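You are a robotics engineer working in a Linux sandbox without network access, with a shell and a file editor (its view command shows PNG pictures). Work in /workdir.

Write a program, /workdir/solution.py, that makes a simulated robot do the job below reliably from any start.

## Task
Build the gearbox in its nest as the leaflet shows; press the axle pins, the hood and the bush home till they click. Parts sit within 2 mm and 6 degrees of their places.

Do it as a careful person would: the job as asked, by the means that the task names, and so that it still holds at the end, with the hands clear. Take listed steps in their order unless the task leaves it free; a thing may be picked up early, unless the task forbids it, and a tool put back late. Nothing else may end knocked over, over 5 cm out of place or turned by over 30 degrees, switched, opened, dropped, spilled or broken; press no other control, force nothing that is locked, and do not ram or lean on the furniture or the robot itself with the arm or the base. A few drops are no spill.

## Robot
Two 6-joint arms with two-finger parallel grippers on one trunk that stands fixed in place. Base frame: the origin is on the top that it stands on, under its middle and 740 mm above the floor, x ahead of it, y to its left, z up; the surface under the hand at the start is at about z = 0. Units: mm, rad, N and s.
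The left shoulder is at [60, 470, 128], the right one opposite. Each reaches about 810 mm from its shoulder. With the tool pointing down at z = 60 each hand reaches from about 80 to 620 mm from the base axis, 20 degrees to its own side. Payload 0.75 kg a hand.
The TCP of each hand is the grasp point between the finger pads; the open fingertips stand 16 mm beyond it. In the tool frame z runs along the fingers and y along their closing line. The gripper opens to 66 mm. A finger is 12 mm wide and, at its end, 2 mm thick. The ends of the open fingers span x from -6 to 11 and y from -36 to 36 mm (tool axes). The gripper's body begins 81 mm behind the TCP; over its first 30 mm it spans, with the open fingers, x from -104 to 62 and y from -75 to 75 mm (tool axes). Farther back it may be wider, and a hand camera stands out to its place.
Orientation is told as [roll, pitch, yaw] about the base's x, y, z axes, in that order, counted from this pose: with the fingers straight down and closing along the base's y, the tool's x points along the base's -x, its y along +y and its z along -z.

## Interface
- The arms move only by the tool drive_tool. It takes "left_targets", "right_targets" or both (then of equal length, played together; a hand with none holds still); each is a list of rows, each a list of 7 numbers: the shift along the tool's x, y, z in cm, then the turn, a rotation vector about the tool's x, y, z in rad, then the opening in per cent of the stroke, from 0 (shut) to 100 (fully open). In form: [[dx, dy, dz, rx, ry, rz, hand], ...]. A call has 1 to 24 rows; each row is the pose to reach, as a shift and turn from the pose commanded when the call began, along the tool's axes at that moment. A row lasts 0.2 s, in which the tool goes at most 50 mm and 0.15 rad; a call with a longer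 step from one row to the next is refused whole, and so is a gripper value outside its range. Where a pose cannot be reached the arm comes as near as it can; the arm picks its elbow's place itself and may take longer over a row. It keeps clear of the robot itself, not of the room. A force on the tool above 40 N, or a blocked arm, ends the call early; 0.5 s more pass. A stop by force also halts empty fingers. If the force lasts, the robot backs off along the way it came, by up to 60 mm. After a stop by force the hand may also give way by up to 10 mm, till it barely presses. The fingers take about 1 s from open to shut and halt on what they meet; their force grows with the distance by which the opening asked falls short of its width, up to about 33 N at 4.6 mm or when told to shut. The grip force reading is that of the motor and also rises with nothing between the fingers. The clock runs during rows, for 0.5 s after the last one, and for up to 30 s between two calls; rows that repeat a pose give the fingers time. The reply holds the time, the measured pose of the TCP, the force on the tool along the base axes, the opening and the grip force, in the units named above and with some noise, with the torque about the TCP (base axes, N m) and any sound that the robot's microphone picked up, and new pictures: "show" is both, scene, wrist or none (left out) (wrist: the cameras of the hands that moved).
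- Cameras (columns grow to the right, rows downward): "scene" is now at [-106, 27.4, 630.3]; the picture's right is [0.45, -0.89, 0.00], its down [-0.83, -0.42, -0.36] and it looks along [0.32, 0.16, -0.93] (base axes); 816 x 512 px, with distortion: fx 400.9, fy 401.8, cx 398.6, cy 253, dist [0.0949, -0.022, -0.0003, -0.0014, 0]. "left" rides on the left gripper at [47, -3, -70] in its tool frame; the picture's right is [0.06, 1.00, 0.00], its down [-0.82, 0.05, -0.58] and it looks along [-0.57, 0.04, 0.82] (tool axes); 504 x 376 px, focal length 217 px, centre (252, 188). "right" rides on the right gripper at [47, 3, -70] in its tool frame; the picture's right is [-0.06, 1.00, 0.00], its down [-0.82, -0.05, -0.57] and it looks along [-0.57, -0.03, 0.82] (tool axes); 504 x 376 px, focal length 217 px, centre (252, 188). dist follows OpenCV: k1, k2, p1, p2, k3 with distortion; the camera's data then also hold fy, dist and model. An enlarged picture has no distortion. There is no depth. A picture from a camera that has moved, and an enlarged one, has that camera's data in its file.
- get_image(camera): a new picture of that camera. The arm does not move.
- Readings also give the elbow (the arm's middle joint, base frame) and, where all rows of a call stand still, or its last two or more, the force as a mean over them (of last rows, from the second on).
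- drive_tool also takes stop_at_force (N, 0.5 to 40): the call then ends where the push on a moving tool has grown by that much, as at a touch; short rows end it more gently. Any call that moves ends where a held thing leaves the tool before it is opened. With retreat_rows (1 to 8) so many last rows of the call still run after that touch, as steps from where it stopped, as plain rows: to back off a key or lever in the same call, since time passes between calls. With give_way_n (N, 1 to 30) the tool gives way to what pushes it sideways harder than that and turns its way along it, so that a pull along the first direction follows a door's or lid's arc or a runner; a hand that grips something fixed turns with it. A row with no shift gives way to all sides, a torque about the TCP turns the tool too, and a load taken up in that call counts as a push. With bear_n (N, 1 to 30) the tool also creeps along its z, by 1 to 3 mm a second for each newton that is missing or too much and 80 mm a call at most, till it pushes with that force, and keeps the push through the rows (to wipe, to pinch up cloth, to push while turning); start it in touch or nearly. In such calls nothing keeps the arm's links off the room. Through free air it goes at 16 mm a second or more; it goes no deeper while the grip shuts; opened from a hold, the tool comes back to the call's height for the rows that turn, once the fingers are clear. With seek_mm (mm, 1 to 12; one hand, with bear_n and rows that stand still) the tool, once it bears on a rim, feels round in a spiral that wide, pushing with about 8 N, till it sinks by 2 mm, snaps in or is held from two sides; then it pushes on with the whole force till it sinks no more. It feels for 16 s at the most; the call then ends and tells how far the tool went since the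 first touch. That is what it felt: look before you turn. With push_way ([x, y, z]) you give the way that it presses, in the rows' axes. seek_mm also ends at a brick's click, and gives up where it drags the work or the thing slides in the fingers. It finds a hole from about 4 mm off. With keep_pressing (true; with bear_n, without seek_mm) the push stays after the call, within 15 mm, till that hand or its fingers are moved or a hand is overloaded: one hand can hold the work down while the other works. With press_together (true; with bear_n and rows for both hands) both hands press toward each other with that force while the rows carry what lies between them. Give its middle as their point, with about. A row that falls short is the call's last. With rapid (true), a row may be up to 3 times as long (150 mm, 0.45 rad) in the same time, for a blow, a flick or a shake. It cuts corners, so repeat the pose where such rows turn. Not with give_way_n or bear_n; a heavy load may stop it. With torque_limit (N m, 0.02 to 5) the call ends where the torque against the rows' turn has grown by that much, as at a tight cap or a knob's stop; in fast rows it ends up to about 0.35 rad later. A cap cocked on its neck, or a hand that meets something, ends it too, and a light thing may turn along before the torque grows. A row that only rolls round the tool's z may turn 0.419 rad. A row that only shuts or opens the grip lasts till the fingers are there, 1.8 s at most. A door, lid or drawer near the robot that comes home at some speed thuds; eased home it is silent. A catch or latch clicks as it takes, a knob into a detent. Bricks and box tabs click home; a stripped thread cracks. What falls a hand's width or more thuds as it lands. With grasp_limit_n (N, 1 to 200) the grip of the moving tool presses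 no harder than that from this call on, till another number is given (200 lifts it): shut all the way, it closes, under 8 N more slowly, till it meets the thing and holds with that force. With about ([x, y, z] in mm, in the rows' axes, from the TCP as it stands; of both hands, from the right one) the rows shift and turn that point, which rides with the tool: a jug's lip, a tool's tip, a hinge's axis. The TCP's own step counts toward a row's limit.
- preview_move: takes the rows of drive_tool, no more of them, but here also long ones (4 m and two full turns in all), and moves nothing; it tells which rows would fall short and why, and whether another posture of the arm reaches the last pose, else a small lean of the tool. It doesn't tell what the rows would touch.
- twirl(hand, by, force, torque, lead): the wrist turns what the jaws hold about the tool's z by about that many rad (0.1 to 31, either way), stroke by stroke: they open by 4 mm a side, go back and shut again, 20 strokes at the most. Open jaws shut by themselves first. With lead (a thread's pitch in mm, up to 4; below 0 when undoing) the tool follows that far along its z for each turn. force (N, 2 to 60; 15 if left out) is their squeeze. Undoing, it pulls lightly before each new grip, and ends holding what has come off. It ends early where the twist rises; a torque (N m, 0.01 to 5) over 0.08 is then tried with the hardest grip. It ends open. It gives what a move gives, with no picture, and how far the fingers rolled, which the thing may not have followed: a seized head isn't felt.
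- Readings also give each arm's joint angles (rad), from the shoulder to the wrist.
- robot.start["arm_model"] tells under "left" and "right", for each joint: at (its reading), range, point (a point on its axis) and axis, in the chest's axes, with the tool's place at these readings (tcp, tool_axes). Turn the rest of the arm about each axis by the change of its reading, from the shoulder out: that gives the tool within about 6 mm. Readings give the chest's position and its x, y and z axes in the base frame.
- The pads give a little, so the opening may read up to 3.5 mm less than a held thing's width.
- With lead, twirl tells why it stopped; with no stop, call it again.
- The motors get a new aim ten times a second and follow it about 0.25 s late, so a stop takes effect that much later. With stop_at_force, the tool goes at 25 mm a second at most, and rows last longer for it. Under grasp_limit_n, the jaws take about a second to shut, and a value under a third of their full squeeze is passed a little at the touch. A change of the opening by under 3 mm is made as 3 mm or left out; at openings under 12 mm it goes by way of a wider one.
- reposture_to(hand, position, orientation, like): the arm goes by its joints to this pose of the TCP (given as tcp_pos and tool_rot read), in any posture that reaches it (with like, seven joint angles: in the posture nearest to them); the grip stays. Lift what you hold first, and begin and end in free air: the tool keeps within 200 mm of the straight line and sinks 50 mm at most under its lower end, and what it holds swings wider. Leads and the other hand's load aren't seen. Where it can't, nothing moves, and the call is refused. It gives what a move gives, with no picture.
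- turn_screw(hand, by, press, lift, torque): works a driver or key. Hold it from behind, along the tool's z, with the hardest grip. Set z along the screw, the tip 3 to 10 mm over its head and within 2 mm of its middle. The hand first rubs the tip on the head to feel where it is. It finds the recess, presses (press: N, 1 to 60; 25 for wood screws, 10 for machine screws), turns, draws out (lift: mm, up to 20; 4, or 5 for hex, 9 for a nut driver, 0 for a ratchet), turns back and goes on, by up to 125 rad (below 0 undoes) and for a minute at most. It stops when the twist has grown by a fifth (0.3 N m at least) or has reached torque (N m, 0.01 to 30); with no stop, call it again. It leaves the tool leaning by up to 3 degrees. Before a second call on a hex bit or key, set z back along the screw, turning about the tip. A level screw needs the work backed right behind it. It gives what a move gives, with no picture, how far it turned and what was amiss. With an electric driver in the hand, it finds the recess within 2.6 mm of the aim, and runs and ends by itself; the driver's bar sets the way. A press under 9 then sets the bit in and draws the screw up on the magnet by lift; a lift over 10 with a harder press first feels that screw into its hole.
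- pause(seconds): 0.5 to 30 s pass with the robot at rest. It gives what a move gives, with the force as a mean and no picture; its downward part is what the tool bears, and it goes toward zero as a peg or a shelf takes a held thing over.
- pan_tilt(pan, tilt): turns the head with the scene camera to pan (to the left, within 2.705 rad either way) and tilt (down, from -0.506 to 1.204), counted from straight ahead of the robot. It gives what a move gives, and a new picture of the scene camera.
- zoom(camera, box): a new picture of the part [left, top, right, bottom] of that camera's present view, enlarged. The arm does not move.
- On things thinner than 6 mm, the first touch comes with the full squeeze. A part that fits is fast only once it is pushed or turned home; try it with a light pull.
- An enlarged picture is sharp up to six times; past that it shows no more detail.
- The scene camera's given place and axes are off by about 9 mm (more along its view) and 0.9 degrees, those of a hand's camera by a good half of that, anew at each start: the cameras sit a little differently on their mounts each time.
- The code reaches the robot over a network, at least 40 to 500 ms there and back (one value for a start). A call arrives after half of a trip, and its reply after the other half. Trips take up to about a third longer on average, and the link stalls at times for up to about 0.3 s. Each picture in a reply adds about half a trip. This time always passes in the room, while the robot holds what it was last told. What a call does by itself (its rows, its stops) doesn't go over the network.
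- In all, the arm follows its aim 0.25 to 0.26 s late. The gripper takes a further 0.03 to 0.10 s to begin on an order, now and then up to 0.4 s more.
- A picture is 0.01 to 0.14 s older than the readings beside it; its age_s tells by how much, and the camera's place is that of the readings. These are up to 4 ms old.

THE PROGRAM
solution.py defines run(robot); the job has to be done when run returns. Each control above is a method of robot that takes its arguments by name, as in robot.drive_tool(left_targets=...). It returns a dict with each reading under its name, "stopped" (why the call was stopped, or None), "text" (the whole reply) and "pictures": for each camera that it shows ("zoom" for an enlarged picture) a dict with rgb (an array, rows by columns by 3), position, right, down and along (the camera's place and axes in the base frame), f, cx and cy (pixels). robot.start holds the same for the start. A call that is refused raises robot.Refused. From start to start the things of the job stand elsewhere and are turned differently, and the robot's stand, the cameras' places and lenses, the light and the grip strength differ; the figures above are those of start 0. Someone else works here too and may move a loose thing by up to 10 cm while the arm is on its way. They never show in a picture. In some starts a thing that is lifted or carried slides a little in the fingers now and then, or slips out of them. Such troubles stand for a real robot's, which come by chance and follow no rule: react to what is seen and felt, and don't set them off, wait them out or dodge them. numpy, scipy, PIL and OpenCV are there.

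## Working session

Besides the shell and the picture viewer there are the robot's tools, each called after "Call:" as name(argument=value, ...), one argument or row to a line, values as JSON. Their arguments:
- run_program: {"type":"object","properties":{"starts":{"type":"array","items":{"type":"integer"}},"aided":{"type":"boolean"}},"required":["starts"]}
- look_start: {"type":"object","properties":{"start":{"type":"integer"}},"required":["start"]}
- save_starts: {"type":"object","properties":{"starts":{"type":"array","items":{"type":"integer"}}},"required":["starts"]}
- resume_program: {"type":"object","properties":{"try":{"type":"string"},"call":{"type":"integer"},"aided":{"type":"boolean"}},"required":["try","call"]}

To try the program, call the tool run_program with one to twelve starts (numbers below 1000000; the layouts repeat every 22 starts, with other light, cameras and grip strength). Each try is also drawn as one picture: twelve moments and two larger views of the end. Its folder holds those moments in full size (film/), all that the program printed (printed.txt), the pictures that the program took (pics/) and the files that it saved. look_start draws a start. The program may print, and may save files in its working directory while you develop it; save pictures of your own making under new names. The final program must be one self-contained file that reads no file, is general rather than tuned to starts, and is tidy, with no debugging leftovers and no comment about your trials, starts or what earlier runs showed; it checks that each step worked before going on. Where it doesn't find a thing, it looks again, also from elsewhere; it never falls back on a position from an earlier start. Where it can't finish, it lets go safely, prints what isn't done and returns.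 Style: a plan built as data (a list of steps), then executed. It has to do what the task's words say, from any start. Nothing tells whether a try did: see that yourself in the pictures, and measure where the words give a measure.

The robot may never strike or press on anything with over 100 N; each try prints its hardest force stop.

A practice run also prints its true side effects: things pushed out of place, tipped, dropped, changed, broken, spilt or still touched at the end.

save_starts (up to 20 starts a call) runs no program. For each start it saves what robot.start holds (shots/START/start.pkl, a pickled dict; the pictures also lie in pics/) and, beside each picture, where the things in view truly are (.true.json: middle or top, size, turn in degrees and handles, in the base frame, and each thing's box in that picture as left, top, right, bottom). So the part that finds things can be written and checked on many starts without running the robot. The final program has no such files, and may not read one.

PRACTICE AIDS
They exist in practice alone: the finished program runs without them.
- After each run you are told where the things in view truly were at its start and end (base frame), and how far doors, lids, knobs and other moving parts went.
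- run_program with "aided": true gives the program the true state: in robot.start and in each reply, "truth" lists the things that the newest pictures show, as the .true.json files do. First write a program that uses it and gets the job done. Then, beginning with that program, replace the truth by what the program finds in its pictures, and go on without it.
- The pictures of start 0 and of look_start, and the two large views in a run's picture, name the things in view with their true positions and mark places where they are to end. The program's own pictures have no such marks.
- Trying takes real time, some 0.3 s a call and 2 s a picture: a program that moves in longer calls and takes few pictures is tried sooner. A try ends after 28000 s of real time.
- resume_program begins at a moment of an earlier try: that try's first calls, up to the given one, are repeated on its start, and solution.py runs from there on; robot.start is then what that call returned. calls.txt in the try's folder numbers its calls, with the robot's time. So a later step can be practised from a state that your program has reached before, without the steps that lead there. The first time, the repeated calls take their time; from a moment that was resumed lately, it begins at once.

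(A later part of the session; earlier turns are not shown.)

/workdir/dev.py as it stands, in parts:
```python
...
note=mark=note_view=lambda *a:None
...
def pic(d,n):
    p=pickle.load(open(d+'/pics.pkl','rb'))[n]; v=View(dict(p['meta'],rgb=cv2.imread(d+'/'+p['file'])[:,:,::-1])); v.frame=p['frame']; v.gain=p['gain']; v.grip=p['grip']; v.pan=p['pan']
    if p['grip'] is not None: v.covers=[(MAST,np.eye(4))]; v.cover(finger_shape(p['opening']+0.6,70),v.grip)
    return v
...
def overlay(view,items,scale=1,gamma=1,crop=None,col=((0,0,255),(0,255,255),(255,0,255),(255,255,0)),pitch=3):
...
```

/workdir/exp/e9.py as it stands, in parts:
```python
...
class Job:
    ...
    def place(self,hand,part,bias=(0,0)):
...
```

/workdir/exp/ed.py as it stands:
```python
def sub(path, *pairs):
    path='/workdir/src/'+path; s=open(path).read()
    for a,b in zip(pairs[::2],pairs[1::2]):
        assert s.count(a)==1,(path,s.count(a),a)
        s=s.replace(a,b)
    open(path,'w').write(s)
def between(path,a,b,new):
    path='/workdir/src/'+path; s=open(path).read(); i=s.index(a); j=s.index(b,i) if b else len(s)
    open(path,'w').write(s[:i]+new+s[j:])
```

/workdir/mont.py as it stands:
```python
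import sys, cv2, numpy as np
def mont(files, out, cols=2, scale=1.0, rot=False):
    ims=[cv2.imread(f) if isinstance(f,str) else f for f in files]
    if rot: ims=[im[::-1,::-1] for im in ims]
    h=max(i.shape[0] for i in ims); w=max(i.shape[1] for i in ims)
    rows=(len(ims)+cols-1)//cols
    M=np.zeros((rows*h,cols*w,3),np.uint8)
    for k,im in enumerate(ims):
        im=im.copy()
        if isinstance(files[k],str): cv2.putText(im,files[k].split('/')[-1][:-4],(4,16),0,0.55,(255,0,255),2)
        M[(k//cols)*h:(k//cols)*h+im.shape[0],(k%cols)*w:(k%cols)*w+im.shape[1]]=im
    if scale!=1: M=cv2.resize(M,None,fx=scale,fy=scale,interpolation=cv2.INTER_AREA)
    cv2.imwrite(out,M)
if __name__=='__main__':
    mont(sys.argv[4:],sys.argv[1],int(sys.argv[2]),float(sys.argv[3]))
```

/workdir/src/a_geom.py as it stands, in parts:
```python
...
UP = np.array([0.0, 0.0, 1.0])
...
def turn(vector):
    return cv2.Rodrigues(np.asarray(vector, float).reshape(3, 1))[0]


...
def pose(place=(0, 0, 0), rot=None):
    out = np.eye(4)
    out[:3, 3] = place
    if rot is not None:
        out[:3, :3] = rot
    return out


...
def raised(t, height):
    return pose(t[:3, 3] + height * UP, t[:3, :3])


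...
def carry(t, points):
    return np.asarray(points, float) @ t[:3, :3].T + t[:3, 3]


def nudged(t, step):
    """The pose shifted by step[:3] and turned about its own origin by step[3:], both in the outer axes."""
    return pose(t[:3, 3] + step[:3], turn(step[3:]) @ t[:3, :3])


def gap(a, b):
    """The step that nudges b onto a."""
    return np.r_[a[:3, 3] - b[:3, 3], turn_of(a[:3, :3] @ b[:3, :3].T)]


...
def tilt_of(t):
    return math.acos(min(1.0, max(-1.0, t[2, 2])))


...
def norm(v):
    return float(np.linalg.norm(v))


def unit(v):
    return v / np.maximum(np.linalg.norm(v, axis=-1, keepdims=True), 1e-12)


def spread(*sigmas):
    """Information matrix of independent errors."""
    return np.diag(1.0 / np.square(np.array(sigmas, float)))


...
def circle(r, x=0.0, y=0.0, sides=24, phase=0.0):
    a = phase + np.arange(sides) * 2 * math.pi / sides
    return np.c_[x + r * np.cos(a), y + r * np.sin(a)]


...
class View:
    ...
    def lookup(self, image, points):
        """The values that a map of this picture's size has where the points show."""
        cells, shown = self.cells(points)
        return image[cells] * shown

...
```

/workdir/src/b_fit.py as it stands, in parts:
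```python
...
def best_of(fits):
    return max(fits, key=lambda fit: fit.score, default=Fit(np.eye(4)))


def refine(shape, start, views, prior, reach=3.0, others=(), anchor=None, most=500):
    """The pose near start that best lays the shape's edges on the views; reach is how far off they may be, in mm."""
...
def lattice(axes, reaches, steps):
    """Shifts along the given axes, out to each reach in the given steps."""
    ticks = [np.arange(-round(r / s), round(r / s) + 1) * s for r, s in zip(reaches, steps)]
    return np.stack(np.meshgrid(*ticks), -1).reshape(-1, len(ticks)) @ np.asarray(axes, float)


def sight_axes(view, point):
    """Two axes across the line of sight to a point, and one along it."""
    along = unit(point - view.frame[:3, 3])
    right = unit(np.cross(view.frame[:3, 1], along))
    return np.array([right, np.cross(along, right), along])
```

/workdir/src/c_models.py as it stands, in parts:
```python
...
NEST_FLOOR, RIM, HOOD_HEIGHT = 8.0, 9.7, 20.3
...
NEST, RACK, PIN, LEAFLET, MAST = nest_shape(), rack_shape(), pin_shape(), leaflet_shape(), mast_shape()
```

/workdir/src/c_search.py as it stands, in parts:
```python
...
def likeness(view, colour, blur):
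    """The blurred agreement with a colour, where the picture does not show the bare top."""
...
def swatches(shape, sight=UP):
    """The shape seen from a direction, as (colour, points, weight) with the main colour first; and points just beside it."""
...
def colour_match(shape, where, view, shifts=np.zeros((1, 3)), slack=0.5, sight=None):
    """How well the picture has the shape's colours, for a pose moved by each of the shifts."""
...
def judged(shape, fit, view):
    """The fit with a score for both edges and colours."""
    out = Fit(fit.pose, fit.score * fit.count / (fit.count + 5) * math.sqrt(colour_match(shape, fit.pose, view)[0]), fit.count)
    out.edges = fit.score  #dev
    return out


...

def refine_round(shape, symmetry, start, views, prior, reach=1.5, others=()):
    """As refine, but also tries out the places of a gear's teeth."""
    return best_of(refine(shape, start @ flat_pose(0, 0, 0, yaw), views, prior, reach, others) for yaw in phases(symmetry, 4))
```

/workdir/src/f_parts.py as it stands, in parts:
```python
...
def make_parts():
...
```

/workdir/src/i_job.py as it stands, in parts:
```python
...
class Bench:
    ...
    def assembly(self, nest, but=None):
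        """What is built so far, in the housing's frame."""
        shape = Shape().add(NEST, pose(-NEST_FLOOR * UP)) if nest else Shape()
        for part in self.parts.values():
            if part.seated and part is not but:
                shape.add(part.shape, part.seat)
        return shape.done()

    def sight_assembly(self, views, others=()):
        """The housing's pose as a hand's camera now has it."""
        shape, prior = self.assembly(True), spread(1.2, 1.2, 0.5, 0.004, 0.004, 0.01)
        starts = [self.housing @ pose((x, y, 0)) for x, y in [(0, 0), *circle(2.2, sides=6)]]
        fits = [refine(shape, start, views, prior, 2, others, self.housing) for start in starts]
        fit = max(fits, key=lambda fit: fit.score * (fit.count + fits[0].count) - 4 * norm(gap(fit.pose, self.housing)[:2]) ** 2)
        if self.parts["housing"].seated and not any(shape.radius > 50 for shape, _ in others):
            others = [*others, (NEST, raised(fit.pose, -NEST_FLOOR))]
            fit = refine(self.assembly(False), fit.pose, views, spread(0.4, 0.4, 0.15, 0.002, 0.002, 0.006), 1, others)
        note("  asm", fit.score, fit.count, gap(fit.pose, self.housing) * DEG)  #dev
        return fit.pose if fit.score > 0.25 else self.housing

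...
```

```bash
cd /workdir && for d in runs/031* runs/028*; do echo $d $(awk '/== press the hood/,/== press the bush/' $d/out.txt | grep " asm\|hover\|sunk\|down\|wiggled\|press \|snap" | sed 's/  */ /g; s/\[ /[/g' | awk '{ if ($1=="asm") print "asm",$2,$3,$4,$5"]"; else if ($1=="!") print "SNAP"; else if ($1=="press") print "p"$2,$5; else if ($1!="==") print $1,$2,$3,$4"]"}'); done | cut -c1-330; grep "held.*pic" runs/031_start105/out.txt | tail -4
```

```text
runs/031_start105 asm 0.0 0 [-0.02 0.] asm 0.72 122 [-0.63 0.27] hover [0.34 -0.56 1.71] sunk [0.39 -0.54 1.72] down [0.29 -1.01 1.32] p6 1.3 SNAP p11 0.61
runs/031_start106 asm 0.0 0 [0. 0.] asm 0.73 88 [0.24 -0.6] hover [0.38 -0.36 2.79] sunk [0.56 -0.89 2.18] down [0.48 -1.44 1.78] SNAP p6 1.
runs/031_start107
runs/031_start108 asm 0.72 60 [-0.02 0.04] asm 0.83 108 [0.03 -0.21] hover [0.43 -0.5 3.64] sunk [0.77 -0.63 0.93] down [0.97 -0.84 0.73] p6 0.87 SNAP p11 0.06
runs/031_start109 asm 0.8 82 [0.23 0.] asm 0.78 163 [0.38 -1.54] hover [-0. 0.12 2.7] sunk [0.09 0.16 2.4] down [0.14 -0.33 1.8] p6 0.8 p11 0.51 p16 0.4 p21 0.42 asm 0.7 357 [-0.02 -1.93] asm 0.58 220 [-0.21 -0.15] p6 0.57 p11 0.27 SNAP p16 -0.23
runs/031_start112 asm 0.73 29 [0.77 -0.] asm 0.63 168 [0.38 -0.49] hover [0.29 -0.43 2.81] sunk [0.2 -0.93 2.32] down [0.13 -1.14 2.02] p6 1.16 p11 0.66 SNAP p16 -0.15
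runs/028_start100 asm 0.83 71 [0.06 -0.13] asm 0.77 111 [0.66 -0.4] hover [0.28 0.21 3.1] sunk [0.39 0.2 2.] down [0.5 0.1 1.8] p6 1.33 SNAP p11 0.63
runs/028_start102 asm 0.5 126 [0.57 -0.15] asm 0.54 189 [0.23 -0.21] hover [-0.28 0.42 2.6] sunk [-0.21 0.6 0.4] down [-0.3 1.05 -0.24] p6 0.28 p11 0.18 p16 -0.02 SNAP p21 -0.81
runs/028_start103 asm 0.62 67 [-0.63 -0.35] asm 0.61 99 [-0.94 -0.25] hover [-0.12 -0.26 3.77] sunk [1.77 -0.57 1.48] down [1.88 -0.83 0.99] p6 0.91 SNAP p11 -0.06
runs/028_start104
runs/028_start95 asm 0.0 0 [0. 0.] asm 0.65 152 [0.06 -1.02] hover [-0.16 -0.5 2.75] sunk [0.14 -0.73 2.2] down [0.04 -0.73 2.1] p6 0.95 SNAP p11 0.71
runs/028_start97 asm 0.0 0 [0. 0.] asm 0.71 120 [0.44 -0.94] hover [0.19 0.54 1.54] sunk [0.1 0.51 1.18] down [0.1 0.41 1.08] p6 0.69 SNAP p11 -0.18
runs/028_start98
runs/028_start99 asm 0.66 69 [-0.25 0.] asm 0.71 93 [-0.6 -0.37] hover [0.76 -0.14 2.49] sunk [0.95 -0.19 1.6] down [1.24 -1.62 0.89] p6 0.88 SNAP p11 0.11
  held 0.76 721 [ 0.03  0.15  0.12 -0.57 -0.08 -0.21] pic 167
  held 0.76 719 [-0.07  0.04  0.04 -0.07 -0.03  0.02] pic 169
  held 0.66 548 [ 5.72 -0.03 -3.01 -0.05 17.41 -0.  ] pic 175
  held 0.64 522 [ 0.15  0.02 -0.09 -0.07  0.55  0.  ] pic 177
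```

```bash
cd /workdir && cat > /tmp/p.py <<'E'
from ed import *
between('i_job.py','''        shape, prior = self.assembly(True), spread(1.2''','''        note("  asm"''','''        fit = refine_about(self.assembly(True), self.housing, views, spread(1.2, 1.2, 0.5, 0.004, 0.004, 0.01), 2.2, others)
        if self.parts["housing"].seated and not any(shape.radius > 50 for shape, _ in others):
            others = [*others, (NEST, raised(fit.pose, -NEST_FLOOR))]
            fit = refine_about(self.assembly(False), fit.pose, views, spread(0.5, 0.5, 0.15, 0.002, 0.002, 0.006), 0.9, others)
''')
sub('c_search.py','''def refine_round(''','''def refine_about(shape, start, views, prior, reach, others):
    """As refine, but where enough shows, also from beside the start, since edges that run side by side mislead."""
    fits = [refine(shape, start, views, prior, reach, others)]
    if fits[0].count > 200:
        fits += [refine(shape, start @ pose((x, y, 0)), views, prior, reach, others, start) for x, y in circle(reach, sides=5)]
    return max(fits, key=lambda fit: fit.score - 0.008 * norm(gap(fit.pose, start)[:3]) ** 2)


def refine_round(''')
E
./r /tmp/p.py; ./r exp/asm.py '031*' | grep -v hood
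```

```text
031_start106 driver board [0.32 0.69 2.78 0.62] off [0.81 0.8  0.   0.79 0.84] [0.56 0.56 0.62 0.56 0.56]
031_start107 motor [ 0.76  0.72 -0.3   0.54] off [0.01 0.   0.85 0.01 0.  ] [0.53 0.54 0.53 0.53 0.53]
031_start107 driver board [ 1.81 -0.95  0.84  0.6 ] off [0.   3.48 0.11 0.   0.03] [0.6  0.36 0.59 0.6  0.6 ]
031_start109 housing [-1.15  0.65  0.56  0.7 ] off [0.03 0.01 0.03 1.28 0.  ] [0.69 0.69 0.69 0.6  0.7 ]
031_start109 output gear [ 2.5   1.28 -0.25  0.46] off [0.84 0.16 0.   0.76 0.14] [0.45 0.45 0.46 0.45 0.45]
031_start112 housing [ 0.16  0.33 -0.22  0.69] off [0.   0.   0.1  1.61 0.03] [0.69 0.69 0.69 0.66 0.69]
031_start112 driver board [-1.34  0.12  0.87  0.56] off [0.   0.03 0.01 0.   3.53] [0.56 0.56 0.55 0.56 0.34]
bad 28 of 330 256.56875443458557
```

```bash
cd /workdir && cat > /tmp/p.py <<'E'
from ed import *
sub('c_search.py','''def refine_about(''','''def attitudes(shape, symmetry, step):
    """Turns, about step mm apart at the shape's ends, for all the ways that it may have fallen."""
    angle, out = min(step / shape.radius, step / 16), []
    for tilt in np.linspace(0, math.pi, round(math.pi / angle) + 1):
        if tilt < 0.45 or shape.radius < 50:
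            for x, y in circle(tilt, sides=round(2 * math.pi * math.sin(tilt) / angle) + 1):
                out += [turn((x, y, 0)) @ turn((0, 0, yaw)) for yaw in (np.arange(0, 2 * math.pi / symmetry, angle) if symmetry in (1, 2) else [0])]
    return [pose(rot=rot) @ pose(-shape.middle) for rot in out]


def colour_table(shape, turns, view, places, step):
    """The colour match for each of the turns with the shape's middle at each of the places."""
    line = view.frame[:3, 3] - places.mean(0)
    slack = round(max(0.5, 0.3 * step * view.f / norm(line)), 1)
    return np.array([colour_match(shape, t, view, places, slack, unit(line) @ t[:3, :3]) for t in turns])


def patches(shape, symmetry, view, places, keep):
    """Those of the places where the picture looks most like the shape, whichever way up it lies."""
    box = (int(0.6 * shape.radius * view.f / view.frame[2, 3]) + 1,) * 2
    colours = {tuple(swatches(shape, sight)[0][0][0]) for sight in (UP, -UP, np.eye(3)[1])}
    places = places[np.max([view.lookup(cv2.blur(likeness(view, colour, 0.5), box), places) for colour in colours], 0) > 0.12]
    score, found = colour_table(shape, attitudes(shape, symmetry, 11), view, places, shape.radius / 4).max(0) if len(places) else [0], []
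    while len(found) < keep and max(score) > 0.1:
        found.append(places[np.argmax(score)])
        score[np.linalg.norm(places - found[-1], axis=1) < shape.radius] = 0
    return found


def spot_fallen(shape, symmetry, place, views):
    """The best fit of a shape that lies any way up with its middle near a place."""
    view, step = views[-1], max(1.0, shape.radius / 16)
    axes, turns = sight_axes(view, place), attitudes(shape, symmetry, 5)
    places = place + lattice(axes[:2], (5 * step, 5 * step), (step, step))
    table, prior = colour_table(shape, turns, view, places, step), spread(6, 6, 8, 0.25, 0.25, 0.25)
    starts = [raised(turns[k], 0) for k in np.argsort(-table.max(1))[:40]]
    starts = [pose(places[np.argmax(table[k])]) @ turns[k] for k in np.argsort(-table.max(1))[:40]]
    fits = [judged(shape, refine(shape, start, [view], prior, 3, most=200), view) for start in starts]
    fits.sort(key=lambda fit: -fit.score)
    starts = [nudged(fit.pose, np.r_[depth * axes[2], 0, 0, 0]) for fit in fits[:4] for depth in (-6, 0, 6)]
    return best_of(judged(shape, refine_round(shape, symmetry, start, views, prior, 2), view) for start in starts)


def refine_about(''')
sub('c_search.py','''    starts = [raised(turns[k], 0) for k in np.argsort(-table.max(1))[:40]]
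''','')
E
./r /tmp/p.py; grep -l "motor slipped" runs/*/out.txt; sed -n 450,480p runs/028_start104/out.txt | grep "pic\|search" | cut -c1-160;  grep -n "slipped" -A12 $(grep -l "motor slipped" runs/*/out.txt) | grep "pic\|search" | cut -c1-160
```

```text
runs/025_start90/out.txt
  search red gear [0.21 0.24] [125.36  48.32  13.36] 7.22 3.91
  search red gear [0.21 0.24 0.24 0.22] [125.36  48.32  13.36] 7.22 3.91
  search red gear [0.21 0.24 0.24 0.22 0.22 0.26 0.25] [120.14  50.73  14.  ] 5.71 2.05
  sight red gear [0.21 0.2  0.19] 0.27 0.15 [116.81  48.26   9.47] 26.1 [-3.33 -2.47 -4.53 24.6   9.39 12.12] pic 218
  search red gear [0.23 0.21] [125.47  46.05  11.43] 1.66 3.68
  search red gear [0.23 0.21 0.22 0.23] [125.47  46.05  11.43] 1.66 3.68
  search red gear [0.23 0.21 0.22 0.23 0.22 0.24 0.26] [120.92  49.96   8.84] 4.86 5.63
  sight red gear [0.27 0.26 0.26] 0.3 0.21 [124.41  49.94  16.13] 20.99 [ 3.49 -0.02  7.29 14.47 20.41  6.18] pic 278
  search red gear [0.21 0.21] [122.57  49.38  11.97] 9.28 6.57
  search red gear [0.21 0.21 0.25 0.22] [128.24  51.29  11.25] 3.7 1.58
  search red gear [0.21 0.21 0.25 0.22 0.2  0.25 0.24] [122.59  49.96  11.86] 0.93 5.0
  sight red gear [0.2  0.18 0.18] 0.29 0.15 [105.88  27.31 -12.61] 11.34 [-16.71 -22.66 -24.47  -4.49 -15.39  22.3 ] pic 338
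  search red gear [0.21 0.21] [121.53  51.44  12.51] 0.73 2.41
  search red gear [0.21 0.21 0.26 0.22] [127.43  51.17  13.29] 4.17 2.34
  search red gear [0.21 0.21 0.26 0.22 0.23 0.25 0.24] [127.43  51.17  13.29] 4.17 2.34
  sight red gear [0.21 0.2  0.19] 0.29 0.16 [120.7   34.85  -1.96] 18.76 [ -6.73 -16.32 -15.24 -17.48  10.32   1.19] pic 398
249-  search motor [0.31 0.31] [206.32   9.69   6.42] 43.51 4.75
250-  search motor [0.31 0.31 0.34 0.33] [207.98  13.13   0.36] 42.24 6.81
252-  sight motor [0.25 0.24 0.24] 0.33 0.22 [201.32   0.78  -8.34] 3.22 [ -6.66 -12.36  -8.7   -0.31  -3.99   8.99] pic 140
254-  search motor [0.31 0.31] [205.79   9.19   9.09] 45.83 2.93
255-  search motor [0.31 0.31 0.36 0.32] [208.06  13.13   0.62] 42.34 6.35
257-  sight motor [0.26 0.25 0.24] 0.33 0.2 [206.22   5.     2.08] 9.7 [-1.84 -8.13  1.47 -2.79  2.43  9.99] pic 176
259-  search motor [0.31 0.32] [209.3   10.28   3.1 ] 43.44 4.22
260-  search motor [0.31 0.32 0.35 0.33] [206.49  13.98   2.78] 41.68 7.3
```

```bash
cd /workdir && cat > exp/fallen.py <<'E'
from dev import *
parts=make_parts(); ims=[]
CASES=[('028_start104',218,'red gear',(122,49)),('028_start104',278,'red gear',(122,49)),('025_start90',140,'motor',(207,10)),('025_start90',176,'motor',(207,10)),('028_start100',66,'output gear',(89,90)),('028_start100',70,'output gear',(89,90))]
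for d,n,name,xy in CASES:
    d='runs/'+d; p=parts[name]; views=[pic(d,n),pic(d,n+1)]; t0=time.time()
    places=np.r_[xy,12]+lattice(np.eye(3)[:2],(60,60),(p.shape.radius/4,)*2)
    found=patches(p.shape,p.symmetry,views[0],places,3); t1=time.time()
    f=spot_fallen(p.shape,p.symmetry,found[0],views)
    print(name,np.array(found).round(0).tolist(),'fit',round(f.score,2),round(f.edges,2),carry(f.pose,p.shape.middle),'tilt %.0f'%np.degrees(tilt_of(f.pose)),'t %.1f %.1f'%(t1-t0,time.time()-t1))
    ims.append(overlay(views[1],[(p.shape,f.pose)],1,0.65,pitch=4))
mont(ims,'v/a.png',3)
E
./r exp/fallen.py
```

```text
red gear [[118.0, 45.0, 12.0], [114.0, 28.0, 12.0], [122.0, 62.0, 12.0]] fit 0.3 0.46 [117.79  49.58  25.63] tilt 83 t 0.6 5.3
red gear [[130.0, 49.0, 12.0], [135.0, 66.0, 12.0], [130.0, 32.0, 12.0]] fit 0.44 0.67 [118.17  52.53  26.09] tilt 77 t 0.4 3.6
motor [[213.0, 16.0, 12.0], [146.0, 41.0, 12.0], [146.0, 16.0, 12.0]] fit 0.47 0.67 [214.57  16.25  10.31] tilt 90 t 4.8 13.7
motor [[213.0, 16.0, 12.0], [146.0, 41.0, 12.0], [146.0, 16.0, 12.0]] fit 0.46 0.65 [213.82  16.26   9.93] tilt 90 t 1.4 12.6
output gear [[84.0, 90.0, 12.0], [89.0, 69.0, 12.0], [105.0, 85.0, 12.0]] fit 0.62 0.7 [84.88 91.54 18.49] tilt 40 t 0.8 5.1
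output gear [[84.0, 90.0, 12.0], [100.0, 106.0, 12.0], [105.0, 85.0, 12.0]] fit 0.56 0.7 [83.01 92.41 17.94] tilt 40 t 0.1 3.6
```

View /workdir/v/a.png

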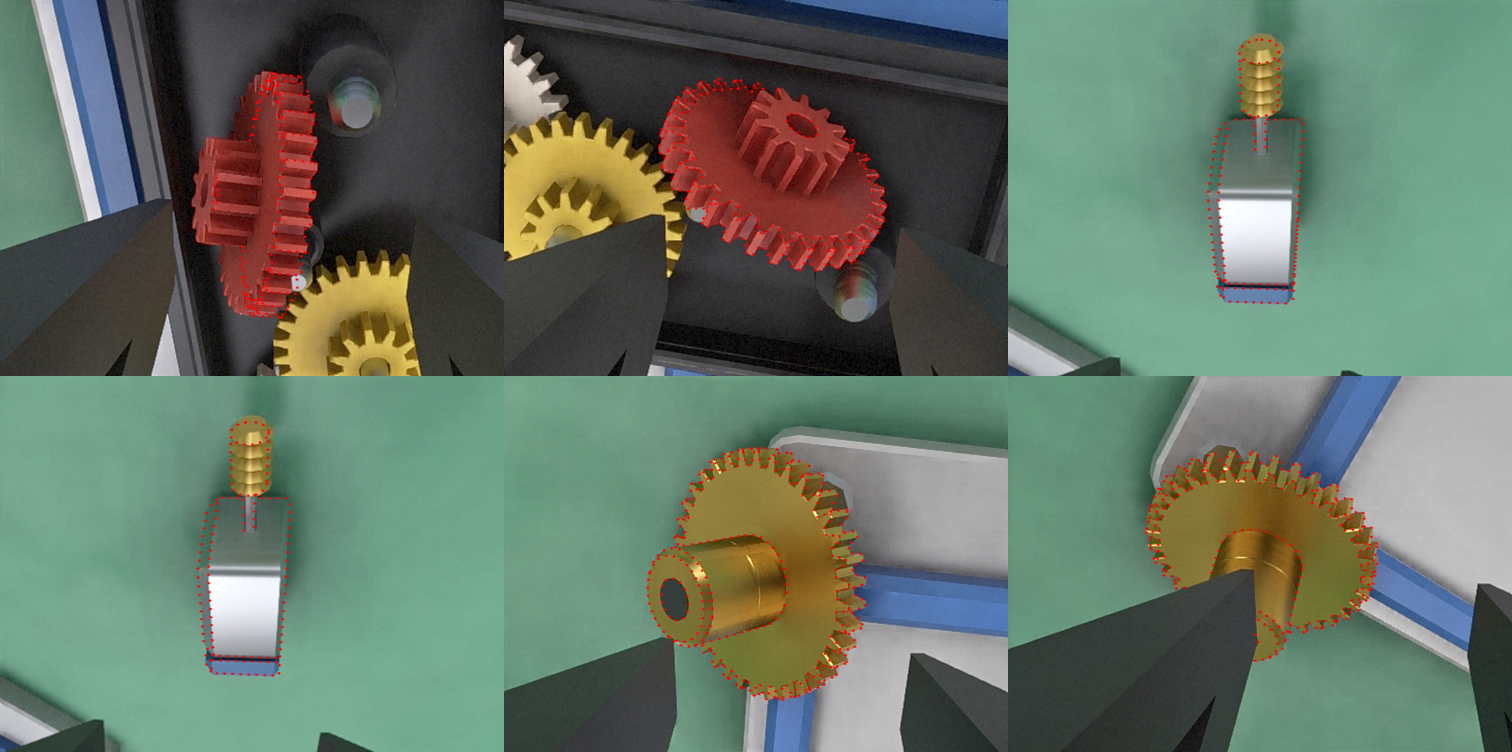

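```bash
cd /workdir && ls runs/028_start104 | grep -v "^p[0-9]"; ls runs/028_start104/film | head -20; grep -rl "red gear" runs/028_start104 --include=*.json --include=*.txt | head
```

```text
calls.txt
film
film.png
fits.pkl
log.pkl
out.txt
pics
pics.pkl
printed.txt
solution.py
00_0s.png
01_81s.png
02_156s.png
03_280s.png
04_536s.png
05_698s.png
06_736s.png
07_752s.png
08_789s.png
09_827s.png
10_835s.png
11_857s.png
runs/028_start104/printed.txt
runs/028_start104/out.txt
```

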